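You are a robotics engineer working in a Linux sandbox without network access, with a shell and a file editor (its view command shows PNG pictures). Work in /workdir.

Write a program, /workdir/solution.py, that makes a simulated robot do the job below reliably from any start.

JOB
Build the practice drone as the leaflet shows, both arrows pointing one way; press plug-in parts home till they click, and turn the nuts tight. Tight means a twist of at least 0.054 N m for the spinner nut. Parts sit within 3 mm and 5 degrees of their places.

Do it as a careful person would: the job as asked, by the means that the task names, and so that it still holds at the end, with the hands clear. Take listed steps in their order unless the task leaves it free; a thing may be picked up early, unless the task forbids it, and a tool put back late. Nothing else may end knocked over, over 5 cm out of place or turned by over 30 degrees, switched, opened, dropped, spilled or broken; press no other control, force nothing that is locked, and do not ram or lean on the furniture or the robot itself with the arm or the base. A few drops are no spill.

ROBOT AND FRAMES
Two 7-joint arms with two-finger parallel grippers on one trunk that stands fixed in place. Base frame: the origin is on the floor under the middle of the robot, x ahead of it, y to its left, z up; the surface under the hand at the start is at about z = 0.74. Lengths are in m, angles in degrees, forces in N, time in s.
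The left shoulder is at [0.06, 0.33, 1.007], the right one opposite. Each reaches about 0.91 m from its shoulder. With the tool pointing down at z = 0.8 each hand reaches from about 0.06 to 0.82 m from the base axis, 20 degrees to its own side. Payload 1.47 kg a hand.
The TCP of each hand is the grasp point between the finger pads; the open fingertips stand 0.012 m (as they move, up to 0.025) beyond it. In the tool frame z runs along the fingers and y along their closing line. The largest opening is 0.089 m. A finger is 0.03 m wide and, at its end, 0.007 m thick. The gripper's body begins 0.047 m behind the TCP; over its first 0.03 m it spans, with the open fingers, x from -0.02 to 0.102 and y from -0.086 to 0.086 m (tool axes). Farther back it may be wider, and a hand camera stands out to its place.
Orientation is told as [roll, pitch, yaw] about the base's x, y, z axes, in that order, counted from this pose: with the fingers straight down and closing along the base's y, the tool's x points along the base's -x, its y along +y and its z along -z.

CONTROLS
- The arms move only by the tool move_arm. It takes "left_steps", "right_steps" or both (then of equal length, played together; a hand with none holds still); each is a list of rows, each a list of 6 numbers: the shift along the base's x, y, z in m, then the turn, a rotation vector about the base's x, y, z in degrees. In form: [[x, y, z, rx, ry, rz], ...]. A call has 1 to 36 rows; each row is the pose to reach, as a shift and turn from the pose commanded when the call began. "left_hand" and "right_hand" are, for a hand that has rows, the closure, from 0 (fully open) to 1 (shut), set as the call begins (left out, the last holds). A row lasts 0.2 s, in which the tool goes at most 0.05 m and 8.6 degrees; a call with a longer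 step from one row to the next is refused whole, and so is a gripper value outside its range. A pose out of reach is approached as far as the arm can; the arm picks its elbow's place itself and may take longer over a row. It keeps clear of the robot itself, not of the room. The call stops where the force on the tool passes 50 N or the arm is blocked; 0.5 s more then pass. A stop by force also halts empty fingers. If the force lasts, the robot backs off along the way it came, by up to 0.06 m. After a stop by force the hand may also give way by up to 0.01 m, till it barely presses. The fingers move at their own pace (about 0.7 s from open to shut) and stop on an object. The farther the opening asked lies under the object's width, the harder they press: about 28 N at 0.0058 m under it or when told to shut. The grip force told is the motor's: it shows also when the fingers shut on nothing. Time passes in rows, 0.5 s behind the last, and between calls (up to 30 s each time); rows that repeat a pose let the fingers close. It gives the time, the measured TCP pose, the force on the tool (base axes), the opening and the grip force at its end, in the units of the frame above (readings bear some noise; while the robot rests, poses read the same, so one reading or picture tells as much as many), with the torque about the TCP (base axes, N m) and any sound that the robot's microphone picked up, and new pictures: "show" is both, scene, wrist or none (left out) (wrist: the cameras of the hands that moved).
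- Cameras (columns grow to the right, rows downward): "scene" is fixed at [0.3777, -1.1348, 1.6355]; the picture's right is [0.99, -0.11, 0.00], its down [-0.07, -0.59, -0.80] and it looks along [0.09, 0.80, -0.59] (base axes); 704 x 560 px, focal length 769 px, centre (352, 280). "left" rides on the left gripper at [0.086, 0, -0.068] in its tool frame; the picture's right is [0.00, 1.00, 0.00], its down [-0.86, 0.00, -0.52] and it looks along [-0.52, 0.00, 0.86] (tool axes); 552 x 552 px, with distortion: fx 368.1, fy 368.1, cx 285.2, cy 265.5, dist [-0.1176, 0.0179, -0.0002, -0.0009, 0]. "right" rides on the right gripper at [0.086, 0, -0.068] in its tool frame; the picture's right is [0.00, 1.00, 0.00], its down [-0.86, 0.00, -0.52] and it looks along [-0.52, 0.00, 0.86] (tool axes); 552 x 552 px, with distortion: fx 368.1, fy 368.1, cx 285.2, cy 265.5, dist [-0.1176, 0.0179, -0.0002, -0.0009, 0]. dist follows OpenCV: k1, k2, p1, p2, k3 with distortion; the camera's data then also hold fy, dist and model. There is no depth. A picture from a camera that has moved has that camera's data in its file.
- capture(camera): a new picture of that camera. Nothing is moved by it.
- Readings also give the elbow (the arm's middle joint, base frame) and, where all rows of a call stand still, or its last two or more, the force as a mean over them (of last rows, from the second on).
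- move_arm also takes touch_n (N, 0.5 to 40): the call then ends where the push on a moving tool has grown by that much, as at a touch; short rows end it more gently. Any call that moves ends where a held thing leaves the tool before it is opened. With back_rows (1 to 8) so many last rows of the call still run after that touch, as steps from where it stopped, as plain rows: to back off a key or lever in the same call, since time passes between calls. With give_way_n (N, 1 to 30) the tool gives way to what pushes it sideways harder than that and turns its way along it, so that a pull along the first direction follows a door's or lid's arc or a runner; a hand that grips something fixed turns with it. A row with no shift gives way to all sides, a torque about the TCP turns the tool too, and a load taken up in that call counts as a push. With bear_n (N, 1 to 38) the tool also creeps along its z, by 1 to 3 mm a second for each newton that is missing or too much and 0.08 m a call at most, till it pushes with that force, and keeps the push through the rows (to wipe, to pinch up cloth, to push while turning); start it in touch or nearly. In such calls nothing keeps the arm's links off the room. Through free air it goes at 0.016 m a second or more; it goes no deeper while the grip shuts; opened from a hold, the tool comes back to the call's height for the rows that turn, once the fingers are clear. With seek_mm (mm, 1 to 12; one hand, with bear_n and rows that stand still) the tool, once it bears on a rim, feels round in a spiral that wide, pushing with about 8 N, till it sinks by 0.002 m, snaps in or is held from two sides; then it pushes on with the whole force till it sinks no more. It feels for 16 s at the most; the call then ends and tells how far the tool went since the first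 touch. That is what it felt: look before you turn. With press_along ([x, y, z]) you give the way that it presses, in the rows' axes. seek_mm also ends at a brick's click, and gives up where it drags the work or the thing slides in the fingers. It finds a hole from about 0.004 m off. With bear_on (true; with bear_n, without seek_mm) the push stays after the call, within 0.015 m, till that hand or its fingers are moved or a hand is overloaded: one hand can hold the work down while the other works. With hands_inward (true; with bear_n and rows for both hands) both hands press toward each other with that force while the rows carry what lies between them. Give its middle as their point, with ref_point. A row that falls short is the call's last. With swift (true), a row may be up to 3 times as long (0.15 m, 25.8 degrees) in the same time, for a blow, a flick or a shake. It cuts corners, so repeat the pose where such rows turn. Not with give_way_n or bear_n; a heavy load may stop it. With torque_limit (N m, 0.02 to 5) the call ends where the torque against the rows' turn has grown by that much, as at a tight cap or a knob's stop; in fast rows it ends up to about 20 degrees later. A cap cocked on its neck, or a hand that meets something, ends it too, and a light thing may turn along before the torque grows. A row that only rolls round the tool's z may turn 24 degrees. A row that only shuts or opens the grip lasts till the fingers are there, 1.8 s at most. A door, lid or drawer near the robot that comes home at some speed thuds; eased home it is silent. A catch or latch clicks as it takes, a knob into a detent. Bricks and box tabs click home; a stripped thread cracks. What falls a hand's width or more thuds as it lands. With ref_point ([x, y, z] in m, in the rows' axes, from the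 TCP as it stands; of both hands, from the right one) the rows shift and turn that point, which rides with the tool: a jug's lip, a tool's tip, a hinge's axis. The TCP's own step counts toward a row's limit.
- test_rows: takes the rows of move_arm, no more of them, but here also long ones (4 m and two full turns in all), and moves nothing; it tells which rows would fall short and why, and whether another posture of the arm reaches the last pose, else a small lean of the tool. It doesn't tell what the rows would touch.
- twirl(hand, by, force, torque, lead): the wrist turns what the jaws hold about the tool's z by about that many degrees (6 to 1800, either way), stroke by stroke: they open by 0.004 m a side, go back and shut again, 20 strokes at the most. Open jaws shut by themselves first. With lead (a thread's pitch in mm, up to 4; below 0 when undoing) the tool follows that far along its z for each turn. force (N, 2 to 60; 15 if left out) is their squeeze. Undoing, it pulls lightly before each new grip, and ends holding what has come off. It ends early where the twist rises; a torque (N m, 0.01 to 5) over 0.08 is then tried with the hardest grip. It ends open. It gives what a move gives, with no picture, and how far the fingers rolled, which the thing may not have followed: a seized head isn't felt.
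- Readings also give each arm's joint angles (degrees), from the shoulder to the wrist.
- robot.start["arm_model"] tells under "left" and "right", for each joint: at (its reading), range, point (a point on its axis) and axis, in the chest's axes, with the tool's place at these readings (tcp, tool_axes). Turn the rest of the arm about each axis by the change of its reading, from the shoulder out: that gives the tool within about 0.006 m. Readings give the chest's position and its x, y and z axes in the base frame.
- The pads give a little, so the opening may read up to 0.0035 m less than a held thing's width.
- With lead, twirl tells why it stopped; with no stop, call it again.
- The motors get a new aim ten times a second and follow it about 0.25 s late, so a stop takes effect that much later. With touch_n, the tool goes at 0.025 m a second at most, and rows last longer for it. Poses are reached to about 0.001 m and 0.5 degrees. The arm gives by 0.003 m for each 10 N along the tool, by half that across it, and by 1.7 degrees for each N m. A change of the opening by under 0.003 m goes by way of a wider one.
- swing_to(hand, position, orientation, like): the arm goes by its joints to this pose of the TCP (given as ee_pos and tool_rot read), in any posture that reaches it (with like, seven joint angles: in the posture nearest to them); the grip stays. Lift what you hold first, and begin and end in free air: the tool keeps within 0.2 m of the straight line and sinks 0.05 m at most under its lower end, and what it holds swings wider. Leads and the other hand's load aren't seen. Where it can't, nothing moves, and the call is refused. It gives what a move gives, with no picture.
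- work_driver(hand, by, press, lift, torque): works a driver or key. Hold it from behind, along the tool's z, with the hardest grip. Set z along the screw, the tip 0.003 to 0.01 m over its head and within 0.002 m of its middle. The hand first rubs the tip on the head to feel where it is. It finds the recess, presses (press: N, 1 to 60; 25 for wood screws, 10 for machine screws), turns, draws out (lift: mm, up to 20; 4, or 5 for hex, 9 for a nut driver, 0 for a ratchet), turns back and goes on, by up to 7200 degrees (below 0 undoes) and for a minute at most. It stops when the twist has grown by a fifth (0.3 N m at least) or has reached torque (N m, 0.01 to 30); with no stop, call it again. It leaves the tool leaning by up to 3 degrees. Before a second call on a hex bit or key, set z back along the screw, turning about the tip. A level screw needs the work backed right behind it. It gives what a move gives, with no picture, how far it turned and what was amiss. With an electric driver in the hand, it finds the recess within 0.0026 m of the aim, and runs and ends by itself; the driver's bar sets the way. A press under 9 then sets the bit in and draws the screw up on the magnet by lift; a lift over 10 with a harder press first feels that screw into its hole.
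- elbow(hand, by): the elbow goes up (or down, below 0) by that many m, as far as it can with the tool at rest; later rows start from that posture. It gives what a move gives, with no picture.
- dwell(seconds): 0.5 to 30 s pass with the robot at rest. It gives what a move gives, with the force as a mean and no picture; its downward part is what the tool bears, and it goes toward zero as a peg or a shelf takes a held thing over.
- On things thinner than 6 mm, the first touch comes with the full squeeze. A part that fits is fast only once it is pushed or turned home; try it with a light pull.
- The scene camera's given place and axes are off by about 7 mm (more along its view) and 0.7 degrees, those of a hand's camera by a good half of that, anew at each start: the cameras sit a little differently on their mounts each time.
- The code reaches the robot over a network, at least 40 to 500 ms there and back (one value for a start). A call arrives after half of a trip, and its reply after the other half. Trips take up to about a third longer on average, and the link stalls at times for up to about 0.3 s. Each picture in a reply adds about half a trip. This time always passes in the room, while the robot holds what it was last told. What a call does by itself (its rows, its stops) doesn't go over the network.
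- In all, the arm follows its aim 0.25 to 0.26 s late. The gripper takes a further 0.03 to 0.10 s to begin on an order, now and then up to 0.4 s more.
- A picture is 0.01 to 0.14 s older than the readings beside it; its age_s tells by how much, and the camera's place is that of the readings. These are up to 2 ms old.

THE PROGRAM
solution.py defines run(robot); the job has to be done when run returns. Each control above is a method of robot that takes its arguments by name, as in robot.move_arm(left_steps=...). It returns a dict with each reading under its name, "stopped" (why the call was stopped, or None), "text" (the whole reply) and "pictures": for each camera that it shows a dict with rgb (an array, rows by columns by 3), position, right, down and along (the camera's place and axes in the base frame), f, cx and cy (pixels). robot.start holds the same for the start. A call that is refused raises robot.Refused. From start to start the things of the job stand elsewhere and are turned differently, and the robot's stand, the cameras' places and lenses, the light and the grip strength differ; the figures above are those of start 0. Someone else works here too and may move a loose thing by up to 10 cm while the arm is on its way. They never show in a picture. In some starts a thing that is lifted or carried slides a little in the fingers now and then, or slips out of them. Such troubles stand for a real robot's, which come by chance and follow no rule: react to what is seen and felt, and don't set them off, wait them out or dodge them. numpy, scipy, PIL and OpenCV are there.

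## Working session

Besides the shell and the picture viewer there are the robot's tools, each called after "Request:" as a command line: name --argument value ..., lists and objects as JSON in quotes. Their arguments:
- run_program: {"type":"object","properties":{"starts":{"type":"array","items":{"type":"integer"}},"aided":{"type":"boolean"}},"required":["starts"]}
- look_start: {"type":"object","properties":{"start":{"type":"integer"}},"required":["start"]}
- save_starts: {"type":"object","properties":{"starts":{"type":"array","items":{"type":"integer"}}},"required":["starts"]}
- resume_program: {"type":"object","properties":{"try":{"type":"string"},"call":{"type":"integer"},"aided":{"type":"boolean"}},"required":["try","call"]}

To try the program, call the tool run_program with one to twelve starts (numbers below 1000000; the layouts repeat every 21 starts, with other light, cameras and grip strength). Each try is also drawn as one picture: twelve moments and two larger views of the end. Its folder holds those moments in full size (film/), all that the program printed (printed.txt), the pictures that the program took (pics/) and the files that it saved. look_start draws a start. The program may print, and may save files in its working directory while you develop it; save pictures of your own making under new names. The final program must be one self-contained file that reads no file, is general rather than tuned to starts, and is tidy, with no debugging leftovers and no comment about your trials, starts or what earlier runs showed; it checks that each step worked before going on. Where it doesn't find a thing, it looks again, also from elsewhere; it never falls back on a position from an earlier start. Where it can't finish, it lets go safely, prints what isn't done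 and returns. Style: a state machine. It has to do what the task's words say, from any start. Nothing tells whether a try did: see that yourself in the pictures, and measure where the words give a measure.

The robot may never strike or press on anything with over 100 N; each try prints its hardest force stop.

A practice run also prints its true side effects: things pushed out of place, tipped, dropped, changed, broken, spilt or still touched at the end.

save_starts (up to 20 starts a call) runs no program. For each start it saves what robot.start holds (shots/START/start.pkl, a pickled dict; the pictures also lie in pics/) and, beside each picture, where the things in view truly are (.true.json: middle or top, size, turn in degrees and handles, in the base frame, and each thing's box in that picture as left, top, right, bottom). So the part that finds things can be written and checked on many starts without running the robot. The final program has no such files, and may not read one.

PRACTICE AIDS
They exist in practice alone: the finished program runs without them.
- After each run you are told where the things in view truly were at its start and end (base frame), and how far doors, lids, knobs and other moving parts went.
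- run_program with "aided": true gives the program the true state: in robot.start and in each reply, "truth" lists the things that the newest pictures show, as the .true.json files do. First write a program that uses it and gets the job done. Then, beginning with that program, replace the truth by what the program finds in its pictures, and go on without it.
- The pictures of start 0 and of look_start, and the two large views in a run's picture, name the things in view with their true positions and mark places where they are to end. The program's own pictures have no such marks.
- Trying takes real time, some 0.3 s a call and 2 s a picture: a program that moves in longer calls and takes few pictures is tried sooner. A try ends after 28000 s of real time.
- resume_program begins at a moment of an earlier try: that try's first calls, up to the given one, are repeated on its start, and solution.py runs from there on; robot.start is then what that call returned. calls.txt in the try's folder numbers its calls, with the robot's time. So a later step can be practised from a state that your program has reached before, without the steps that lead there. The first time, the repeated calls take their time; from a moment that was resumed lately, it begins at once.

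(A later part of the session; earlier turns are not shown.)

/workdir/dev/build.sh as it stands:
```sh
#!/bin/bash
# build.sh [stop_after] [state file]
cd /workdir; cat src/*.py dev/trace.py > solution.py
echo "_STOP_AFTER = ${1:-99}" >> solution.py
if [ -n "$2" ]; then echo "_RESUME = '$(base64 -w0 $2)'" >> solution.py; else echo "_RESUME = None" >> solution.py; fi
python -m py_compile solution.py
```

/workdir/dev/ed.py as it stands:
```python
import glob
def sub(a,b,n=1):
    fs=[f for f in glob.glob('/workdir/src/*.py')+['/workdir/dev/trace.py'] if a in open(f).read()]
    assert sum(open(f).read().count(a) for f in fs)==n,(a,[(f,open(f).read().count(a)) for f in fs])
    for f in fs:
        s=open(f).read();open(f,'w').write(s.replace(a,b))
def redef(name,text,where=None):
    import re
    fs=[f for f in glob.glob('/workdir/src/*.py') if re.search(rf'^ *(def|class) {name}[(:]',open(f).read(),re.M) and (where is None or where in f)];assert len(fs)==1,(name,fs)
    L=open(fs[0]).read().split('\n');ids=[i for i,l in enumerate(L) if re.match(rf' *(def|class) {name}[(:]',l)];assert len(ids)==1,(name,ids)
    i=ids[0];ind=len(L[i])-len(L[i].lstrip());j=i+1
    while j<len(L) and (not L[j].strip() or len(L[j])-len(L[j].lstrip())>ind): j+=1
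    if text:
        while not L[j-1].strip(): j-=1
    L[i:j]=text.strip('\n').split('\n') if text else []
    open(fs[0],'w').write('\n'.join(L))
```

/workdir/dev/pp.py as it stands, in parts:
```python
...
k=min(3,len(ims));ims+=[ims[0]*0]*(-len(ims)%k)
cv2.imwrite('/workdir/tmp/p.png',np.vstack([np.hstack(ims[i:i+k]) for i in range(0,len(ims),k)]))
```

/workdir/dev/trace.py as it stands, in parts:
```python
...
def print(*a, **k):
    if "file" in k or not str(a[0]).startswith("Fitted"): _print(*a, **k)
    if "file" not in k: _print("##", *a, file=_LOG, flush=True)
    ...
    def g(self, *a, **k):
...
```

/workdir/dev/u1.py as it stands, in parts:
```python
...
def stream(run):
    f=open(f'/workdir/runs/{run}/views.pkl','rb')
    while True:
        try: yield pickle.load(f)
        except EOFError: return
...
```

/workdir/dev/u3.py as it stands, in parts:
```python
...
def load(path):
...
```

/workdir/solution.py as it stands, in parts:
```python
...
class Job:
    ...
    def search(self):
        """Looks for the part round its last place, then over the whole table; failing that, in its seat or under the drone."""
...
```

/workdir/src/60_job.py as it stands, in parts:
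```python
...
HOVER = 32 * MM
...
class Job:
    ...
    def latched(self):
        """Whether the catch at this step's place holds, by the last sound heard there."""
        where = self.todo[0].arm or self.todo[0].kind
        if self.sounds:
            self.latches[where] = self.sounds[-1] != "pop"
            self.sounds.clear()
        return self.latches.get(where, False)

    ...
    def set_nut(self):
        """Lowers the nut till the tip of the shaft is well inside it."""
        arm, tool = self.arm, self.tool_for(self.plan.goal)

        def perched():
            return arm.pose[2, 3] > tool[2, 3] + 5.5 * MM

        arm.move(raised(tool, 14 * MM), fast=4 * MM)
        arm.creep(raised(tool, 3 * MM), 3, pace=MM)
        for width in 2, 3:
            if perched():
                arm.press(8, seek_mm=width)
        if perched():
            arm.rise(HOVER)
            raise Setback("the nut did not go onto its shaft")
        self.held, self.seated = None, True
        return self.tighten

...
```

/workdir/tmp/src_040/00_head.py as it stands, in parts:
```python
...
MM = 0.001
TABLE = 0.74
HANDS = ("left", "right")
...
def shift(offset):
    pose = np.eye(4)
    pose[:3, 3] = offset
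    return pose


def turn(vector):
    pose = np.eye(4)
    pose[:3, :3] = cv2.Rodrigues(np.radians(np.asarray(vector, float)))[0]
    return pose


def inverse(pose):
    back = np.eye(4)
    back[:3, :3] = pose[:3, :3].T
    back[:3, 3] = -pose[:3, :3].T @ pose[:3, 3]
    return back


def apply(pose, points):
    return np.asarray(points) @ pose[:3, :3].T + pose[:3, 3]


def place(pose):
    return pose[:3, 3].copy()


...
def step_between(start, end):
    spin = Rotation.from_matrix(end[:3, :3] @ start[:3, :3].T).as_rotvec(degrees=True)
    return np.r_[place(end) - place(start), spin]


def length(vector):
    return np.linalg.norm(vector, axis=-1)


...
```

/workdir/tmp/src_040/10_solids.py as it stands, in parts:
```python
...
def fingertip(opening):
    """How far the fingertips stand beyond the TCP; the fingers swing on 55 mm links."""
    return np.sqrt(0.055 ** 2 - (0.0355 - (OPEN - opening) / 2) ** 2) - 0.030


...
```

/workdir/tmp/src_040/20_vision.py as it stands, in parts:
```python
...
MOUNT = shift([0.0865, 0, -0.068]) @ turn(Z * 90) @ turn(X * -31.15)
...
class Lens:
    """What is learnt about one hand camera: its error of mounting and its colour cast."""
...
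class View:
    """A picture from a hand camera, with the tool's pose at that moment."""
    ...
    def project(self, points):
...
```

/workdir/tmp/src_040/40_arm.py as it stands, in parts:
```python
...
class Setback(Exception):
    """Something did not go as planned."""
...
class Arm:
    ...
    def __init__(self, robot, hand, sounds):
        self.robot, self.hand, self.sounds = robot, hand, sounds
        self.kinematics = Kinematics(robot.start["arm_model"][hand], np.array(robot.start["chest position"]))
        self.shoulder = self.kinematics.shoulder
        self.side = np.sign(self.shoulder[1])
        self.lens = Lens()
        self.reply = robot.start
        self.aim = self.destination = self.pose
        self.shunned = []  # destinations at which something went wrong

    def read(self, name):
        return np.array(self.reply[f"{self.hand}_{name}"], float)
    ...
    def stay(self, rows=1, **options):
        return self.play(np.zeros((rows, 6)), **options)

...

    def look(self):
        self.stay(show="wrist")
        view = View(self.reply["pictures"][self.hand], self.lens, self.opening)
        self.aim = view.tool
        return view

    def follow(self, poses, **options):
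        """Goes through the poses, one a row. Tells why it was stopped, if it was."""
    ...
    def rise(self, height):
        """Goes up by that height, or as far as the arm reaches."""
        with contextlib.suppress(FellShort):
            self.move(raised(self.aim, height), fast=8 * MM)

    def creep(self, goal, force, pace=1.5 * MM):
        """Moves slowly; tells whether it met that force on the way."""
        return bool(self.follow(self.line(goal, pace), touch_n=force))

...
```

```bash
cd /workdir/dev && cat u1.py | head -30; cat > m1.py <<'EOF'
from u1 import *
import re,glob
for run in ['042_start103']+[r.split('/')[-1] for r in sorted(glob.glob('/workdir/runs/040_*')+glob.glob('/workdir/runs/036_*')+glob.glob('/workdir/runs/030_*'))]:
    P={}
    for l in open(f'/workdir/runs/{run}/trace.txt'):
        m=re.match(r"\s+(\d+) [\d.]+ ([lr]) move_1 \{'show': 'wrist'\} \[(.*?)\] y(\S+)",l)
        if m: P[int(m[1])]=np.array(m[3].split(),float)
    D={'left':[],'right':[]}
    for k,d in enumerate(stream(run)):
        if k>45: break
        p=d['pic'];g=shift(p['position']);g[:3,:3]=Rotation.from_matrix(np.c_[p['right'],p['down'],p['along']]).as_matrix()
        t=g@inverse(MOUNT)
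        if d['n'] in P: D[d['hand']].append(t[:3,:3].T@((place(t)-Z*TABLE)/MM-P[d['n']]))
    print(run,*[f"{h} {np.mean(D[h],0).round(1)} sd{np.std(D[h],0).round(1)}" for h in D])
EOF
timeout 200 python m1.py
```

```text
from lib import *
def stream(run):
    f=open(f'/workdir/runs/{run}/views.pkl','rb')
    while True:
        try: yield pickle.load(f)
        except EOFError: return
if __name__=='__main__':
    run=sys.argv[1];lo,hi=int(sys.argv[2]),int(sys.argv[3]);pat=sys.argv[4]
    for d in stream(run):
        if lo<=d['n']<=hi:
            t=d['truth']
            items=t if isinstance(t,list) else t
            print(d['n'],[x for x in items if re.search(pat,str(x))][:6] if isinstance(t,list) else str(t)[:600])
042_start103 left [ 0.1  0.1 -0.1] sd[0.2 0.2 0.2] right [-2.9  0.1  6.4] sd[0.3 0.3 0.2]
030_start66 left [ 0.2  0.2 -0.1] sd[0.2 0.2 0.1] right [ 0.3 -0.1  0.4] sd[0.3 0.3 0.1]
030_start67 left [ 0.4 -0.  -0. ] sd[0.2 0.3 0.3] right [-0.2 -0.1  0.2] sd[0.3 0.3 0.2]
030_start70 left [ 0.2  0.1 -0.3] sd[0.3 0.3 0.2] right [ 0.4 -0.1  0.5] sd[0.3 0.5 0.2]
030_start71 left [ 0.2  0.3 -0.2] sd[0.2 0.3 0.1] right [0.3 0.  0.5] sd[0.2 0.4 0.2]
030_start75 left [ 0.2 -0.3 -0. ] sd[0.3 0.1 0.3] right [-0.1 -0.   0.4] sd[0.1 0.2 0.2]
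030_start77 left [ 0.4  0.1 -0. ] sd[0.2 0.2 0.2] right [ 0.1 -0.2  0.3] sd[0.3 0.2 0.2]
030_start78 left [ 0.4  0.1 -0.1] sd[0.3 0.4 0.2] right [ 0.  -0.4  0.4] sd[0.3 0.3 0.2]
030_start79 left [-0.   0.1 -0.3] sd[0.2 0.3 0.1] right [0.4 0.2 0.5] sd[0.4 0.3 0.2]
036_start76 left [ 0.4 -0.1 -0.2] sd[0.3 0.3 0.2] right [ 0.  -0.5  0.4] sd[0.4 0.3 0.2]
036_start81 left [ 0.3  0.3 -0.2] sd[0.3 0.2 0.2] right [ 0.3 -0.1  0.4] sd[0.3 0.5 0.2]
036_start82 left [ 0.2  0.3 -0.1] sd[0.2 0.2 0.2] right [0.3 0.1 0.4] sd[0.2 0.3 0.2]
036_start83 left [-0.  -0.  -0.2] sd[0.2 0.3 0.2] right [0.1 0.2 0.4] sd[0.3 0.2 0.2]
036_start86 left [ 0.3 -0.2 -0.2] sd[0.3 0.3 0.2] right [-0.3 -0.3  0.2] sd[0.5 0.3 0.3]
036_start89 left [-0.1 -0.1 -0.1] sd[0.2 0.3 0.2] right [0.1 0.1 0.4] sd[0.2 0.2 0.2]
036_start91 left [ 0.   0.1 -0.2] sd[0.2 0.2 0.2] right [ 0.3 -0.1  0.5] sd[0.3 0.4 0.2]
036_start93 left [-1.6 -0.2  2.6] sd[0.3 0.3 0.1] right [-0.3  0.1  0.2] sd[0.3 0.4 0.2]
040_start114 left [ 0.  -0.  -0.2] sd[0.2 0.2 0.1] right [0.  0.4 0.4] sd[0.4 0.4 0.2]
040_start84 left [-0.2 -0.3  0.7] sd[0.4 0.2 0.3] right [-0.1 -0.   0.3] sd[0.2 0.2 0.2]
040_start85 left [ 1.8 -0.3  1. ] sd[0.3 0.2 0.2] right [-0.3 -0.   0.3] sd[0.2 0.3 0.2]
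040_start87 left [-0.   0.  -0.1] sd[0.2 0.2 0.2] right [0.2 0.  0.4] sd[0.3 0.2 0.2]
040_start88 left [ 0.4  0.2 -0.1] sd[0.2 0.4 0.2] right [ 0.2 -0.3  0.4] sd[0.3 0.4 0.2]
040_start92 left [ 0.1 -0.4 -0.3] sd[0.3 0.2 0.2] right [-0.2  0.2  0.2] sd[0.5 0.4 0.2]
040_start95 left [-0.  -0.  -0.1] sd[0.2 0.3 0.1] right [0.  0.2 0.3] sd[0.3 0.2 0.2]
040_start96 left [-0.  -0.  -0.3] sd[0.2 0.3 0.2] right [0.2 0.3 0.4] sd[0.4 0.3 0.2]
```

```bash
cd /workdir/dev && grep -n "MOUNT" ../src/*.py | cut -c1-200; grep -n "def calibrate" -A28 ../src/2*.py | cut -c1-190 | sed 's/^[^ ]*-[0-9]*-//' ; grep -n "def fingers" -A16 ../src/*.py | sed 's/^[^ ]*-[0-9]*-//'; cat > m2.py <<'EOF'
from u1 import *
import re,glob
ims=[]
for run,hand,off in ('042_start103','right',(-2.9,.1,6.4)),('036_start93','left',(-1.6,-.2,2.6)),('040_start85','left',(1.8,-.3,1)),('040_start96','right',(.2,.3,.4)):
    for d in stream(run):
        if d['hand']==hand and d['n']>80 and 0.02<d['opening']<0.06:
            lens=Lens();lens.error=d['state']['arms'][HANDS.index(hand)][0]
            p=dict(d['pic']);p['rgb']=cv2.imdecode(p['rgb'],1);v=View(p,lens,d['opening'])
            print(run,d['n'],lens.error.round(1),'in tool axes',(MOUNT[:3,:3]@lens.error[:3]).round(1))
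            im=cv2.resize(v.rgb[:,:,::-1],None,fx=2,fy=2);im=np.clip(im*1.6,0,255).astype(np.uint8)
            for col,t in ((0,0,255),v.tool),((0,255,0),v.tool@shift(-np.array(off)*MM)):
                for s in -1,1:
                    for x in -0.009,0.009:
                        u=v.project(apply(t,np.array([x,s*d['opening']/2,fingertip(d['opening'])])))
                        cv2.circle(im,tuple((u*2).astype(int)),3,col,-1)
            ims.append(im[500:900,250:900]);break
cv2.imwrite('/workdir/tmp/p.png',np.vstack([np.hstack(ims[:2]),np.hstack(ims[2:])]))
EOF
timeout 200 python m2.py
```

```text
../src/20_vision.py:3:MOUNT = shift([0.0865, 0, -0.068]) @ turn(Z * 90) @ turn(X * -31.15)
../src/20_vision.py:43:        self.tool = self.given @ inverse(MOUNT)
../src/50_plan.py:217:    return moved_to(pose, target - apply(pose @ MOUNT, Z * distance))
../src/50_plan.py:224:    eyes = (poses @ MOUNT)[:, :3, 3]
../src/25_find.py:204:def calibrate(views, frame):
    """Fits the cameras' errors of mounting and the frame's pose to the same pictures."""
    lenses = list(dict.fromkeys(view.lens for view in views))
    spread = np.r_[1, 1, 1, np.tile([5, 5, 5, 0.5, 0.5, 0.5, 0.3], len(lenses))]

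    def settle(values):
        for lens, error in zip(lenses, values[3:].reshape(-1, 7)):
            lens.error = error
        return nudged(frame, values[:3] @ ON_TABLE)

    values = np.concatenate([np.zeros(3)] + [lens.error for lens in lenses])
    views = [view for view in views if view.holds(view.project(place(frame)), -60)]
    for reach in (30, 18, 10, 5, 3, 2):
        solids = FRAME.solids if reach < 15 else [solid for solid in FRAME.solids if solid.colour in HUES]
        matches = [match_edges(view, solids, settle(values), reach) for view in views]

        def errors(trial):
            pose = settle(trial)
            return np.concatenate([misses(edges, pose) for edges in matches] + [trial / spread])

        values = least_squares(errors, values, loss="cauchy", f_scale=reach / 4, x_scale=spread, max_nfev=10).x
    return fit(views, FRAME.solids, settle(values), reaches=(2,))


../src/10_solids.py:69:def fingers(millimetres, margin=0):
    """Both fingers and their links at that opening, in the tool frame."""
    inner, tip = millimetres / 2, fingertip(millimetres * MM) / MM
    sections = [[(15, inner, inner + 7, tip), (15, inner, inner + 8, tip - 18)],
                [(15, inner, inner + 14, tip - 18), (15, inner, inner + 18, tip - 38)],
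                [(18, inner + 2, inner + 19, tip - 38), (18, inner + 2, inner + 42, tip - 58)],
                [(18, inner + 2, inner + 42, tip - 50), (18, 12, 48, -80)]]
    return [Solid("gripper", [(i * (x + margin), side * y, z + margin) for x, near, far, z in section
                              for y in (near - margin, far + margin) for i in (-1, 1)])
            for section in sections for side in (-1, 1)]


HAND = [block("gripper", [(30, 50, -60), (30, 50, -78)], (10, 0)),
        block("gripper", [(42, 60, -78), (42, 60, -130)]),
        block("gripper", [(13, 30, -80), (13, 30, -125)], (-54, 0)),
        block("gripper", [(22, 26, -47), (30, 26, -105)], (82, 0)),
        lathe("gripper", [(55, -130), (55, -330)], sides=8)]
042_start103 98 [ -2.    5.3 -15.9   0.1   0.2  -0.2  -0.3] in tool axes [  3.7  -2.  -16.3]
036_start93 178 [ -0.7   0.6 -12.4   0.3  -0.1  -0.7  -0.1] in tool axes [  5.9  -0.7 -10.9]
040_start85 82 [ 2.4  7.1  4.5 -0.1  0.   0.2  0.1] in tool axes [-8.4  2.4  0.2]
040_start96 84 [-3.7  1.2 -0.2  0.5  0.3 -0.5 -0.4] in tool axes [-0.9 -3.7 -0.8]
```

View /workdir/tmp/p.png

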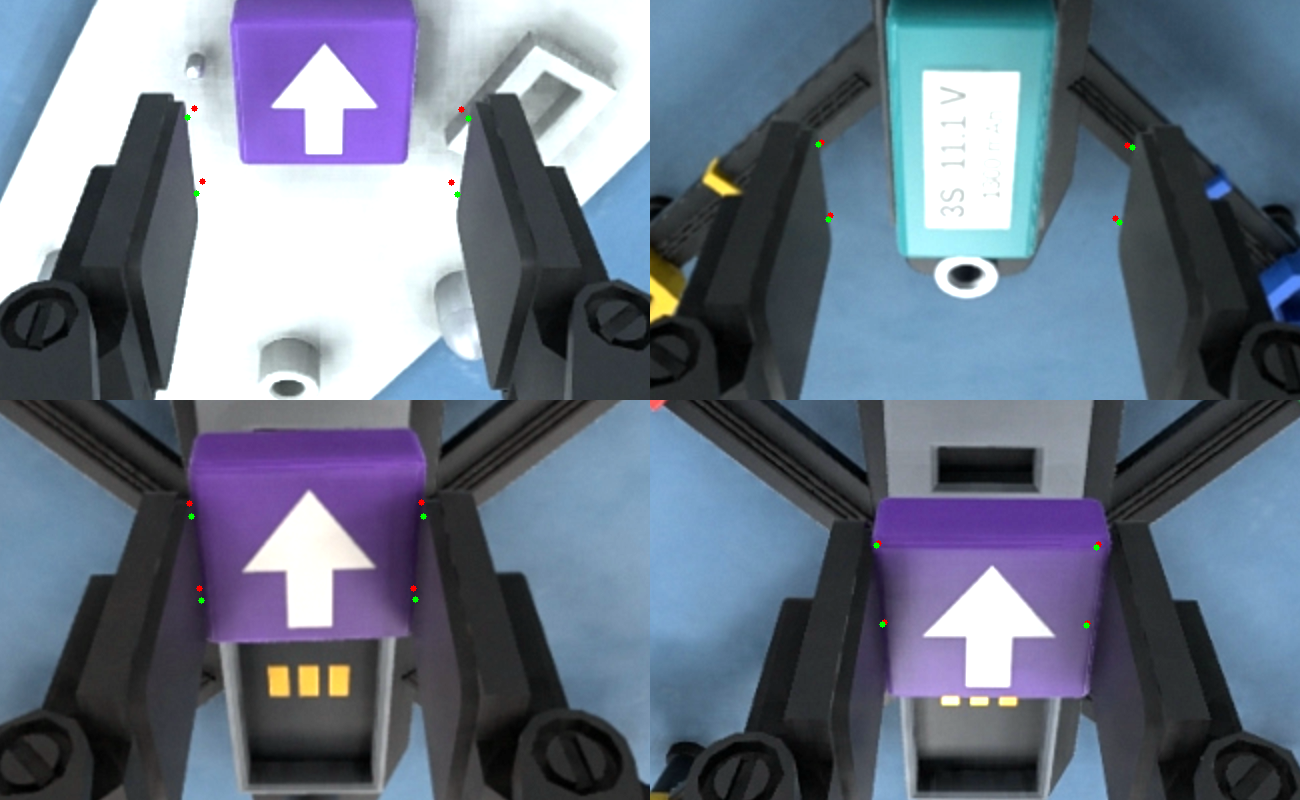

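```bash
cd /workdir/dev && ls ../shots | wc -l; cat > m3.py <<'EOF'
from u1 import *
import glob
A=[]
for f in sorted(glob.glob('/workdir/shots/*/start.pkl')):
    s=pickle.load(open(f,'rb'))
    for h in HANDS:
        p=s['pictures'][h];g=shift(p['position']);g[:3,:3]=Rotation.from_matrix(np.c_[p['right'],p['down'],p['along']]).as_matrix()
        pose=shift(s[h+'_ee_pos']);pose[:3,:3]=Rotation.from_euler('xyz',s[h+'_tool_rot'],degrees=True).as_matrix();pose=pose@turn(Y*180)
        d=step_between(np.eye(4),inverse(g@inverse(MOUNT))@pose);d[:3]/=MM;A.append(d)
        if length(d[:3])>.7 or length(d[3:])>.15: print(f.split('/')[-2],h,d.round(2))
A=np.array(A);print(len(A),np.median(A[0::2],0).round(2),np.median(A[1::2],0).round(2))
EOF
timeout 200 python m3.py | tail -30; grep -n "View(" ../src/*.py *.py | cut -c1-120 | head -8
```

```text
21
1 right [ 0.21  0.5  -0.62 -0.09 -0.08  0.07]
13 right [-0.56 -0.46 -0.58 -0.   -0.05  0.11]
15 left [-0.84  0.09  0.13  0.01 -0.11  0.07]
15 right [ 0.3  -0.1  -0.73 -0.   -0.09  0.07]
16 right [ 0.72 -0.21 -0.48  0.    0.01  0.07]
18 right [ 0.54  0.48 -0.48 -0.   -0.05 -0.05]
19 right [ 0.24  0.32 -0.22  0.16  0.02  0.02]
20 right [-0.86 -0.23 -0.37 -0.06 -0.05 -0.  ]
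3 right [-0.09  0.65 -0.52 -0.02 -0.08  0.11]
4 left [-0.49 -0.48  0.23  0.03 -0.01 -0.01]
4 right [ 0.07  0.65 -0.32  0.02  0.06  0.02]
6 right [-0.28  0.37 -0.58 -0.02  0.01 -0.03]
42 [-0.18  0.03  0.14 -0.   -0.02  0.03] [ 0.22  0.32 -0.34 -0.    0.    0.02]
../src/40_arm.py:151:        view = View(self.reply["pictures"][self.hand], self.lens, self.opening)
crop.py:11:                p=dict(d['pic']);p['rgb']=np.zeros((552,552,3),np.uint8);v=View(p,Lens(),d['opening']);c=np.a
lib.py:11:        v=View(p,lenses[h],r[h+'_grip_width']);v.hand=h;v.name=f;v.truth=r.get('truth');out.append(v)
lib.py:54:        w=View(v['pic'],L[v['hand']],v['read'][v['hand']+'_grip_width']);w.hand=v['hand'];w.name=v['name'];vs.
m2.py:8:            p=dict(d['pic']);p['rgb']=cv2.imdecode(p['rgb'],1);v=View(p,lens,d['opening'])
mem.py:9:    p=dict(d['pic']);p['rgb']=cv2.imdecode(p['rgb'],1);views.append(View(p,L[d['hand']],d['opening']))
nl.py:14:        p=dict(d['pic']);p['rgb']=cv2.imdecode(p['rgb'],1);views.append(View(p,job.arms[HANDS.index(d['hand'])]
p1.py:6:    return View(p,l,d['opening'])
```

```bash
cd /workdir/dev && cat > m4.py <<'EOF'
from u1 import *
import glob,json
seen=set();A=[]
for f in sorted(glob.glob('/workdir/runs/*/pics/000_[lr]*.json')):
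    run=f.split('/')[3];key=(run.split('_')[1],f[-9:])
    if key in seen: continue
    p=json.load(open(f));g=np.eye(4);g[:3,:3]=Rotation.from_matrix(np.c_[p['right'],p['down'],p['along']]).as_matrix()
    d=step_between(turn(Y*180),g@inverse(MOUNT))[3:]
    if length(d)>5: continue
    seen.add(key);A.append(d)
    if length(d)>.2 or key[0] in('start103','start93','start85'): print(run,f[-10:],d.round(2))
print(len(A),np.std(A,0).round(3))
EOF
timeout 200 python m4.py | tail -20
```

```text
013_start23 _left.json [ 0.18 -0.24  0.02]
022_start41 _left.json [-0.04 -0.21  0.14]
036_start93 _left.json [-0.03  0.05 -0.03]
036_start93 right.json [-0.03  0.05 -0.02]
040_start85 _left.json [ 0.06  0.04 -0.04]
040_start85 right.json [ 0.06  0.04 -0.05]
041_start103 _left.json [-0.08 -0.06  0.04]
041_start103 right.json [ 0.   -0.04  0.02]
172 [0.057 0.061 0.065]
```

```bash
cd /workdir/dev && cat > e_m.py <<'EOF'
from ed import *
sub('''        self.shunned = []  # destinations at which something went wrong
''','''        self.shunned = []  # destinations at which something went wrong
        self.offsets = []  # for each picture: the tool's place as read, seen from where the nominal mount puts it
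''',1)
sub('''    def look(self):
        self.stay(show="wrist")
        view = View(self.reply["pictures"][self.hand], self.lens, self.opening)
        self.aim = view.tool
''','''    def look(self):
        """Takes a picture. The camera's pose gives the tool's; the readings so far tell how far apart the two are."""
        self.stay(show="wrist")
        view = View(self.reply["pictures"][self.hand], self.lens, self.opening)
        self.offsets.append(apply(inverse(view.tool), place(self.pose)))
        self.aim = view.tool = view.tool @ shift(np.median(self.offsets, axis=0))
''',1)
sub('''        if perched():
            arm.rise(HOVER)
            raise Setback("the nut did not go onto its shaft")
''','''        if perched():
            low = arm.pose
            arm.rise(HOVER)
            if self.latched():
                raise Setback("the nut did not go onto its shaft")
            arm.creep(low, 8)  # the thread has caught after all, and the motor has come along
''',1)
EOF
python e_m.py; cd ..; diff -r src tmp/src_040 | head -40; grep -n "\.tool\b" src/2*.py src/3*.py src/5*.py | cut -c1-170; grep -n "cache" src/*.py | head
```

```text
diff -r src/40_arm.py tmp/src_040/40_arm.py
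83d82
<         self.offsets = []  # for each picture: the tool's place as read, seen from where the nominal mount puts it
151d149
<         """Takes a picture. The camera's pose gives the tool's; the readings so far tell how far apart the two are."""
154,155c152
<         self.offsets.append(apply(inverse(view.tool), place(self.pose)))
<         self.aim = view.tool = view.tool @ shift(np.median(self.offsets, axis=0))
---
>         self.aim = view.tool
diff -r src/60_job.py tmp/src_040/60_job.py
535d534
<             low = arm.pose
537,539c536
<             if self.latched():
<                 raise Setback("the nut did not go onto its shaft")
<             arm.creep(low, 8)  # the thread has caught after all, and the motor has come along
---
>             raise Setback("the nut did not go onto its shaft")
src/20_vision.py:43:        self.tool = self.given @ inverse(MOUNT)
src/20_vision.py:51:        return Seen(fingers(round(self.opening / MM), 0.7), self.tool)
src/20_vision.py:90:            pixels = np.clip(self.project(apply(self.tool, solid.points)), -3000, 3000)
src/10_solids.py:68:@functools.lru_cache(maxsize=None)
src/10_solids.py:88:@functools.lru_cache(maxsize=None)
src/20_vision.py:72:    @functools.cached_property
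src/20_vision.py:95:    @functools.cached_property
src/50_plan.py:12:@functools.lru_cache(maxsize=None)
```

```bash
cd /workdir && cp -r src tmp/src_043 && dev/build.sh && python dev/names.py | tail -3
```

```text
unused globals {'rotor', 'run', 'motor'}
```

Request:
run_program --starts '[103,105,106,107,108,109,110,111]'

```text
start 103: the program ran to its end; ended at 1913 s after 562 calls; force stops 0; side effects: none; picture: runs/043_start103/film.png
truly, at the start (base frame, m): practice drone frame middle [0.534, -0.073, 0.761], turned -43.0 degrees; black propeller middle [0.582, 0.328, 0.761], turned -9.0 degrees; orange propeller middle [0.566, 0.222, 0.761], turned -9.0 degrees; black propeller middle [0.574, 0.275, 0.761], turned -9.0 degrees; orange propeller middle [0.557, 0.168, 0.761], turned -9.0 degrees; red motor middle [0.466, 0.483, 0.763], turned -120.0 degrees; green motor middle [0.643, 0.466, 0.763], turned 117.0 degrees; blue motor middle [0.377, 0.139, 0.763], turned -159.0 degrees; yellow motor middle [0.761, 0.103, 0.763], turned -3.0 degrees; spinner nut middle [0.461, -0.54, 0.751], turned -161.0 degrees; spinner nut middle [0.35, -0.345, 0.751], turned 92.0 degrees; spinner nut middle [0.506, -0.384, 0.759], turned -60.0 degrees; spinner nut middle [0.437, -0.388, 0.759], turned -162.0 degrees; flight controller middle [0.433, -0.338, 0.757], turned 32.0 degrees; white canopy middle [0.537, -0.587, 0.753], turned -110.0 degrees; flight battery middle [0.696, -0.333, 0.752], turned 159.0 degrees
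truly, at the end (base frame, m): practice drone frame middle [0.533, -0.074, 0.761], turned -42.0 degrees; black propeller middle [0.525, 0.075, 0.805], turned -1.0 degrees; orange propeller middle [0.682, -0.066, 0.805], turned -45.0 degrees; black propeller middle [0.54, -0.224, 0.805], turned -22.0 degrees; orange propeller middle [0.383, -0.083, 0.805], turned -95.0 degrees; red motor middle [0.525, 0.075, 0.794], turned -161.0 degrees; green motor middle [0.682, -0.067, 0.794], turned 79.0 degrees; blue motor middle [0.54, -0.224, 0.794], turned 140.0 degrees; yellow motor middle [0.383, -0.082, 0.794], turned 21.0 degrees; spinner nut middle [0.54, -0.224, 0.821], turned -113.0 degrees; spinner nut middle [0.525, 0.075, 0.821], turned 142.0 degrees; spinner nut middle [0.682, -0.067, 0.821], turned 5.0 degrees; spinner nut middle [0.383, -0.082, 0.821], turned -139.0 degrees; white canopy middle [0.564, -0.04, 0.783], turned -42.0 degrees; flight battery middle [0.513, -0.097, 0.783], turned 139.0 degrees; antenna mast middle [0.475, -0.138, 0.802], turned -155.0 degrees
The drone is built.
done 16/16 sim 1912.5 real 1533

start 105: the program ran to its end; ended at 2127 s after 628 calls; force stops 0; side effects: none; picture: runs/043_start105/film.png
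truly, at the start (base frame, m): practice drone frame middle [0.551, 0.032, 0.761], turned 179.0 degrees; black propeller middle [0.612, 0.5, 0.761], turned 15.0 degrees; orange propeller middle [0.639, 0.395, 0.761], turned 15.0 degrees; black propeller middle [0.626, 0.448, 0.761], turned 15.0 degrees; orange propeller middle [0.653, 0.343, 0.761], turned 15.0 degrees; red motor middle [0.35, 0.47, 0.763], turned -163.0 degrees; green motor middle [0.46, 0.542, 0.763], turned -59.0 degrees; blue motor middle [0.602, 0.261, 0.763], turned -10.0 degrees; yellow motor middle [0.399, 0.606, 0.763], turned -96.0 degrees; spinner nut middle [0.392, -0.101, 0.751], turned 153.0 degrees; spinner nut middle [0.401, 0.048, 0.751], turned -93.0 degrees; spinner nut middle [0.365, -0.371, 0.751], turned -77.0 degrees; spinner nut middle [0.475, -0.283, 0.759], turned 132.0 degrees; flight controller middle [0.409, -0.439, 0.749], turned -69.0 degrees; white canopy middle [0.736, -0.418, 0.753], turned -136.0 degrees; flight battery middle [0.604, -0.191, 0.752], turned 95.0 degrees
truly, at the end (base frame, m): practice drone frame middle [0.554, 0.035, 0.761], turned 180.0 degrees; black propeller middle [0.448, 0.142, 0.805], turned 42.0 degrees; orange propeller middle [0.66, 0.14, 0.805], turned -41.0 degrees; black propeller middle [0.659, -0.071, 0.805], turned 12.0 degrees; orange propeller middle [0.447, -0.07, 0.805], turned -46.0 degrees; red motor middle [0.659, -0.072, 0.794], turned -180.0 degrees; green motor middle [0.447, -0.07, 0.794], turned -119.0 degrees; blue motor middle [0.448, 0.142, 0.794], turned 0.0 degrees; yellow motor middle [0.66, 0.14, 0.794], turned -178.0 degrees; spinner nut middle [0.66, 0.14, 0.821], turned -175.0 degrees; spinner nut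 middle [0.448, 0.142, 0.821], turned -106.0 degrees; spinner nut middle [0.659, -0.072, 0.821], turned -30.0 degrees; spinner nut middle [0.447, -0.07, 0.821], turned -151.0 degrees; white canopy middle [0.553, -0.012, 0.783], turned 0.0 degrees; flight battery middle [0.554, 0.065, 0.782], turned 180.0 degrees; antenna mast middle [0.554, 0.121, 0.802], turned -79.0 degrees
The drone is built.
done 16/16 sim 2127.3 real 1662

start 106: the program ran to its end; ended at 2082 s after 634 calls; force stops 0; side effects: none; picture: runs/043_start106/film.png
truly, at the start (base frame, m): practice drone frame middle [0.615, 0.173, 0.761], turned -128.0 degrees; black propeller middle [0.575, 0.578, 0.761], turned 18.0 degrees; orange propeller middle [0.609, 0.476, 0.761], turned 18.0 degrees; black propeller middle [0.592, 0.527, 0.761], turned 18.0 degrees; orange propeller middle [0.626, 0.424, 0.761], turned 18.0 degrees; red motor middle [0.533, 0.65, 0.763], turned 70.0 degrees; green motor middle [0.366, 0.51, 0.763], turned -134.0 degrees; blue motor middle [0.406, 0.294, 0.763], turned -143.0 degrees; yellow motor middle [0.474, 0.38, 0.763], turned -74.0 degrees; spinner nut middle [0.672, -0.144, 0.751], turned -83.0 degrees; spinner nut middle [0.37, -0.203, 0.759], turned 108.0 degrees; spinner nut middle [0.717, -0.364, 0.751], turned 74.0 degrees; spinner nut middle [0.575, -0.317, 0.751], turned -26.0 degrees; flight controller middle [0.397, 0.02, 0.749], turned -35.0 degrees; white canopy middle [0.622, -0.252, 0.753], turned 11.0 degrees; flight battery middle [0.593, -0.107, 0.752], turned -151.0 degrees
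truly, at the end (base frame, m): practice drone frame middle [0.527, 0.036, 0.761], turned -128.0 degrees; black propeller middle [0.675, 0.055, 0.805], turned -84.0 degrees; orange propeller middle [0.507, 0.185, 0.805], turned 12.0 degrees; black propeller middle [0.378, 0.017, 0.805], turned -89.0 degrees; orange propeller middle [0.547, -0.112, 0.805], turned -168.0 degrees; red motor middle [0.675, 0.055, 0.794], turned -6.0 degrees; green motor middle [0.546, -0.113, 0.794], turned 174.0 degrees; blue motor middle [0.378, 0.016, 0.794], turned 175.0 degrees; yellow motor middle [0.507, 0.185, 0.794], turned -125.0 degrees; spinner nut middle [0.507, 0.185, 0.821], turned -41.0 degrees; spinner nut middle [0.675, 0.055, 0.821], turned 145.0 degrees; spinner nut middle [0.546, -0.113, 0.821], turned 99.0 degrees; spinner nut middle [0.378, 0.016, 0.821], turned 30.0 degrees; white canopy middle [0.564, 0.007, 0.783], turned 52.0 degrees; flight battery middle [0.503, 0.054, 0.782], turned -128.0 degrees; antenna mast middle [0.459, 0.088, 0.802], turned -118.0 degrees
Trying again: the motor is not in sight
The drone is built.
done 16/16 sim 2082.2 real 1627

start 107: the program ran to its end; ended at 2204 s after 709 calls; force stops 0; side effects: none; picture: runs/043_start107/film.png
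truly, at the start (base frame, m): practice drone frame middle [0.714, 0.104, 0.761], turned -84.0 degrees; black propeller middle [0.809, 0.543, 0.761], turned -24.0 degrees; orange propeller middle [0.765, 0.445, 0.761], turned -24.0 degrees; black propeller middle [0.787, 0.494, 0.761], turned -24.0 degrees; orange propeller middle [0.742, 0.395, 0.761], turned -24.0 degrees; red motor middle [0.77, 0.287, 0.763], turned 67.0 degrees; green motor middle [0.49, 0.211, 0.763], turned -175.0 degrees; blue motor middle [0.487, 0.278, 0.763], turned 38.0 degrees; yellow motor middle [0.608, 0.574, 0.763], turned -42.0 degrees; spinner nut middle [0.632, -0.089, 0.751], turned -153.0 degrees; spinner nut middle [0.737, -0.221, 0.751], turned -67.0 degrees; spinner nut middle [0.562, -0.072, 0.751], turned 129.0 degrees; spinner nut middle [0.742, -0.117, 0.751], turned -121.0 degrees; flight controller middle [0.497, 0.036, 0.749], turned -61.0 degrees; white canopy middle [0.526, -0.409, 0.753], turned -6.0 degrees; flight battery middle [0.691, -0.401, 0.752], turned 113.0 degrees
truly, at the end (base frame, m): practice drone frame middle [0.577, 0.039, 0.761], turned -93.0 degrees; black propeller middle [0.688, 0.139, 0.805], turned -44.0 degrees; orange propeller middle [0.477, 0.15, 0.805], turned 41.0 degrees; black propeller middle [0.465, -0.061, 0.805], turned -49.0 degrees; orange propeller middle [0.676, -0.072, 0.805], turned -3.0 degrees; red motor middle [0.688, 0.139, 0.794], turned 28.0 degrees; green motor middle [0.677, -0.072, 0.794], turned 149.0 degrees; blue motor middle [0.465, -0.061, 0.794], turned 29.0 degrees; yellow motor middle [0.476, 0.15, 0.794], turned -92.0 degrees; spinner nut middle [0.677, -0.072, 0.821], turned -139.0 degrees; spinner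 nut middle [0.465, -0.061, 0.821], turned -52.0 degrees; spinner nut middle [0.688, 0.139, 0.821], turned 149.0 degrees; spinner nut middle [0.476, 0.15, 0.821], turned -167.0 degrees; white canopy middle [0.624, 0.037, 0.783], turned 87.0 degrees; flight battery middle [0.547, 0.041, 0.782], turned 87.0 degrees; antenna mast middle [0.491, 0.044, 0.802], turned -101.0 degrees
The drone is built.
done 16/16 sim 2203.9 real 1656

start 108: the program ran to its end; ended at 2455 s after 708 calls; force stops 0; side effects: none; picture: runs/043_start108/film.png
truly, at the start (base frame, m): practice drone frame middle [0.665, -0.019, 0.761], turned -98.0 degrees; black propeller middle [0.721, 0.326, 0.761], turned -27.0 degrees; orange propeller middle [0.673, 0.229, 0.761], turned -27.0 degrees; black propeller middle [0.697, 0.277, 0.761], turned -27.0 degrees; orange propeller middle [0.649, 0.181, 0.761], turned -27.0 degrees; red motor middle [0.407, 0.252, 0.763], turned -31.0 degrees; green motor middle [0.545, 0.294, 0.763], turned 86.0 degrees; blue motor middle [0.427, 0.398, 0.763], turned -55.0 degrees; yellow motor middle [0.715, 0.489, 0.763], turned 134.0 degrees; spinner nut middle [0.707, -0.191, 0.751], turned 43.0 degrees; spinner nut middle [0.445, -0.155, 0.751], turned -4.0 degrees; spinner nut middle [0.398, -0.295, 0.751], turned 53.0 degrees; spinner nut middle [0.438, -0.529, 0.751], turned 104.0 degrees; flight controller middle [0.667, -0.374, 0.749], turned -54.0 degrees; white canopy middle [0.606, -0.222, 0.753], turned -106.0 degrees; flight battery middle [0.752, -0.248, 0.752], turned -97.0 degrees
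truly, at the end (base frame, m): practice drone frame middle [0.577, 0.014, 0.761], turned -100.0 degrees; black propeller middle [0.7, 0.101, 0.805], turned -25.0 degrees; orange propeller middle [0.663, -0.109, 0.805], turned -1.0 degrees; black propeller middle [0.455, -0.072, 0.805], turned -68.0 degrees; orange propeller middle [0.49, 0.137, 0.805], turned 32.0 degrees; red motor middle [0.699, 0.1, 0.794], turned -40.0 degrees; green motor middle [0.663, -0.108, 0.794], turned 21.0 degrees; blue motor middle [0.454, -0.072, 0.794], turned -99.0 degrees; yellow motor middle [0.491, 0.137, 0.794], turned 81.0 degrees; spinner nut middle [0.699, 0.1, 0.821], turned 78.0 degrees; spinner nut middle [0.491, 0.137, 0.821], turned 63.0 degrees; spinner nut middle [0.454, -0.072, 0.821], turned 83.0 degrees; spinner nut middle [0.663, -0.108, 0.821], turned 139.0 degrees; white canopy middle [0.623, 0.006, 0.783], turned -100.0 degrees; flight battery middle [0.547, 0.019, 0.782], turned -100.0 degrees; antenna mast middle [0.492, 0.029, 0.802], turned -175.0 degrees
The drone is built.
done 16/16 sim 2454.8 real 1811

start 109: the program ran to its end; ended at 2057 s after 628 calls; force stops 0; side effects: none; picture: runs/043_start109/film.png
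truly, at the start (base frame, m): practice drone frame middle [0.63, 0.041, 0.761], turned 84.0 degrees; black propeller middle [0.704, 0.459, 0.761], turned 0.0 degrees; orange propeller middle [0.705, 0.351, 0.761], turned 0.0 degrees; black propeller middle [0.704, 0.405, 0.761], turned 0.0 degrees; orange propeller middle [0.705, 0.297, 0.761], turned 0.0 degrees; red motor middle [0.403, 0.089, 0.763], turned -168.0 degrees; green motor middle [0.645, 0.595, 0.763], turned 76.0 degrees; blue motor middle [0.404, 0.214, 0.763], turned 115.0 degrees; yellow motor middle [0.584, 0.215, 0.763], turned -145.0 degrees; spinner nut middle [0.359, -0.258, 0.751], turned 167.0 degrees; spinner nut middle [0.438, -0.127, 0.751], turned -98.0 degrees; spinner nut middle [0.576, -0.146, 0.751], turned 170.0 degrees; spinner nut middle [0.697, -0.33, 0.751], turned -62.0 degrees; flight controller middle [0.44, -0.254, 0.757], turned -150.0 degrees; white canopy middle [0.66, -0.152, 0.753], turned 100.0 degrees; flight battery middle [0.704, -0.234, 0.752], turned 66.0 degrees
truly, at the end (base frame, m): practice drone frame middle [0.542, 0.06, 0.761], turned 75.0 degrees; black propeller middle [0.672, 0.134, 0.805], turned -58.0 degrees; orange propeller middle [0.467, 0.189, 0.805], turned 39.0 degrees; black propeller middle [0.412, -0.015, 0.805], turned -51.0 degrees; orange propeller middle [0.617, -0.07, 0.805], turned 32.0 degrees; red motor middle [0.412, -0.015, 0.794], turned -164.0 degrees; green motor middle [0.467, 0.19, 0.794], turned 18.0 degrees; blue motor middle [0.672, 0.134, 0.794], turned 136.0 degrees; yellow motor middle [0.617, -0.07, 0.794], turned -164.0 degrees; spinner nut middle [0.412, -0.015, 0.821], turned -163.0 degrees; spinner nut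 middle [0.467, 0.19, 0.821], turned -65.0 degrees; spinner nut middle [0.672, 0.134, 0.821], turned 158.0 degrees; spinner nut middle [0.617, -0.07, 0.821], turned -39.0 degrees; white canopy middle [0.497, 0.072, 0.783], turned 74.0 degrees; flight battery middle [0.571, 0.052, 0.782], turned 75.0 degrees; antenna mast middle [0.625, 0.037, 0.802], turned -139.0 degrees
The drone is built.
done 16/16 sim 2056.9 real 1658

start 110: the program ran to its end; ended at 1877 s after 587 calls; force stops 0; side effects: none; picture: runs/043_start110/film.png
truly, at the start (base frame, m): practice drone frame middle [0.6, 0.149, 0.761], turned -171.0 degrees; black propeller middle [0.627, 0.497, 0.761], turned 2.0 degrees; orange propeller middle [0.631, 0.389, 0.761], turned 2.0 degrees; black propeller middle [0.629, 0.443, 0.761], turned 2.0 degrees; orange propeller middle [0.633, 0.336, 0.761], turned 2.0 degrees; red motor middle [0.532, 0.569, 0.763], turned -11.0 degrees; green motor middle [0.545, 0.631, 0.763], turned -123.0 degrees; blue motor middle [0.413, 0.176, 0.763], turned -8.0 degrees; yellow motor middle [0.508, 0.446, 0.763], turned 180.0 degrees; spinner nut middle [0.652, -0.286, 0.751], turned 110.0 degrees; spinner nut middle [0.416, -0.019, 0.751], turned -16.0 degrees; spinner nut middle [0.423, -0.36, 0.751], turned -21.0 degrees; spinner nut middle [0.478, -0.193, 0.759], turned 163.0 degrees; flight controller middle [0.393, 0.055, 0.749], turned -103.0 degrees; white canopy middle [0.659, -0.121, 0.753], turned 135.0 degrees; flight battery middle [0.603, -0.352, 0.752], turned -123.0 degrees
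truly, at the end (base frame, m): practice drone frame middle [0.513, 0.134, 0.761], turned 178.0 degrees; black propeller middle [0.41, 0.243, 0.805], turned 42.0 degrees; orange propeller middle [0.622, 0.237, 0.805], turned -47.0 degrees; black propeller middle [0.616, 0.025, 0.805], turned 39.0 degrees; orange propeller middle [0.404, 0.031, 0.805], turned -47.0 degrees; red motor middle [0.616, 0.025, 0.794], turned -61.0 degrees; green motor middle [0.404, 0.031, 0.794], turned 179.0 degrees; blue motor middle [0.41, 0.243, 0.794], turned -1.0 degrees; yellow motor middle [0.622, 0.237, 0.794], turned 180.0 degrees; spinner nut middle [0.404, 0.031, 0.821], turned 154.0 degrees; spinner nut middle [0.41, 0.243, 0.821], turned 43.0 degrees; spinner nut middle [0.616, 0.025, 0.821], turned 8.0 degrees; spinner nut middle [0.622, 0.237, 0.821], turned -134.0 degrees; white canopy middle [0.511, 0.087, 0.783], turned 178.0 degrees; flight battery middle [0.514, 0.164, 0.782], turned 179.0 degrees; antenna mast middle [0.515, 0.22, 0.802], turned -65.0 degrees
The drone is built.
done 16/16 sim 1877.2 real 1502

start 111: the program ran to its end; ended at 2301 s after 793 calls; force stops 0; side effects: none; picture: runs/043_start111/film.png
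truly, at the start (base frame, m): practice drone frame middle [0.526, -0.034, 0.761], turned -6.0 degrees; black propeller middle [0.568, 0.39, 0.761], turned 7.0 degrees; orange propeller middle [0.58, 0.282, 0.761], turned 7.0 degrees; black propeller middle [0.574, 0.336, 0.761], turned 7.0 degrees; orange propeller middle [0.587, 0.229, 0.761], turned 7.0 degrees; red motor middle [0.38, 0.254, 0.763], turned -7.0 degrees; green motor middle [0.398, 0.142, 0.763], turned 28.0 degrees; blue motor middle [0.436, 0.451, 0.763], turned 174.0 degrees; yellow motor middle [0.662, 0.131, 0.763], turned 4.0 degrees; spinner nut middle [0.63, -0.431, 0.751], turned -53.0 degrees; spinner nut middle [0.584, -0.217, 0.751], turned -119.0 degrees; spinner nut middle [0.787, -0.37, 0.751], turned 111.0 degrees; spinner nut middle [0.432, -0.195, 0.751], turned -118.0 degrees; flight controller middle [0.368, -0.301, 0.749], turned 106.0 degrees; white canopy middle [0.599, -0.561, 0.753], turned 14.0 degrees; flight battery middle [0.701, -0.111, 0.752], turned 2.0 degrees
truly, at the end (base frame, m): practice drone frame middle [0.525, -0.035, 0.761], turned -8.0 degrees; black propeller middle [0.435, 0.085, 0.805], turned 37.0 degrees; orange propeller middle [0.645, 0.056, 0.805], turned -56.0 degrees; black propeller middle [0.617, -0.153, 0.805], turned -1.0 degrees; orange propeller middle [0.407, -0.126, 0.805], turned -56.0 degrees; red motor middle [0.434, 0.084, 0.794], turned -6.0 degrees; green motor middle [0.645, 0.057, 0.794], turned 54.0 degrees; blue motor middle [0.617, -0.154, 0.794], turned 176.0 degrees; yellow motor middle [0.406, -0.126, 0.794], turned -65.0 degrees; spinner nut middle [0.406, -0.126, 0.821], turned -38.0 degrees; spinner nut middle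 [0.645, 0.057, 0.821], turned -75.0 degrees; spinner nut middle [0.617, -0.154, 0.821], turned 106.0 degrees; spinner nut middle [0.434, 0.084, 0.821], turned -88.0 degrees; white canopy middle [0.532, 0.012, 0.783], turned 172.0 degrees; flight battery middle [0.521, -0.064, 0.783], turned -7.0 degrees; antenna mast middle [0.514, -0.12, 0.802], turned -173.0 degrees
Trying again: the spinner nut has moved
Trying again: stopped in row 17 (right hand): the held thing left the tool; the commanded pose is now the measured one
The drone is built.
done 16/16 sim 2300.6 real 1765
```

```bash
cd /workdir && for r in runs/043_*; do python - $r <<'EOF'
import sys,re
last=None;snd=None;out=[];tot=0
for l in open(sys.argv[1]+'/trace.txt'):
    if ' twirl ' in l:
        last=l; m=re.search(r"'fingers rolled': ([\d.]+)",l); tot+=float(m[1]) if m else 0
    m=re.findall(r"'(snap|click|pop)'",l)
    if m: snd=m[-1]
    if l.startswith('## Fitted: spinner'):
        out.append(f"{tot:.0f}deg/{'twist' if 'twist' in last else 'NO'}/{snd}");tot=0
print(sys.argv[1][-3:],out)
EOF
done; grep -h " twirl " runs/043_start103/trace.txt | grep twist | head -2 | cut -c150-420; grep -v genexpr runs/043_start106/trace.txt | grep -B4 "motor is not in sight" | cut -c1-160; cat src/*.py > solution.py && python -m py_compile solution.py && md5sum solution.py
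```

```text
103 ['2172deg/twist/snap', '2151deg/twist/snap', '2161deg/twist/snap', '2155deg/twist/snap']
105 ['2171deg/twist/snap', '2165deg/twist/snap', '2186deg/twist/snap', '2112deg/twist/snap']
106 ['2165deg/twist/snap', '2151deg/twist/snap', '2176deg/twist/snap', '2161deg/twist/snap']
107 ['2161deg/twist/snap', '2161deg/twist/snap', '2166deg/twist/snap', '2139deg/twist/snap']
108 ['2185deg/twist/snap', '2102deg/twist/snap', '2152deg/twist/snap', '2162deg/twist/snap']
109 ['2166deg/twist/snap', '2161deg/twist/snap', '2171deg/twist/snap', '2112deg/twist/snap']
110 ['2161deg/twist/snap', '2141deg/twist/snap', '2165deg/twist/snap', '2172deg/twist/snap']
111 ['2122deg/twist/snap', '2162deg/twist/snap', '2151deg/twist/snap', '2152deg/twist/snap']
 the twist at the wrist rose to the torque asked for {'fingers rolled': 341.0, 'strokes': 5}
the twist at the wrist rose to the torque asked for {'fingers rolled': 351.0, 'strokes': 5}
     fit/track_frame 0.93 n349 d[0.1 0.1 0. ][ 0.  0. -0.]
     fit/fit_in_seat 0.70 n23 d[ 0.   0.  -0.2][ 0.   0.  -1.3]
     fit/fit_in_seat 0.52 n21 d[0.  0.  0.4][  0.    0.  -11.3]
     fit/missed 0.39 n33 d[ 0.1  0.3 -0.7][ 0.   0.  -0.2]
## Trying again: the motor is not in sight
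a0bc67d9f939962d0a6ade1bf1ef3594  solution.py
```

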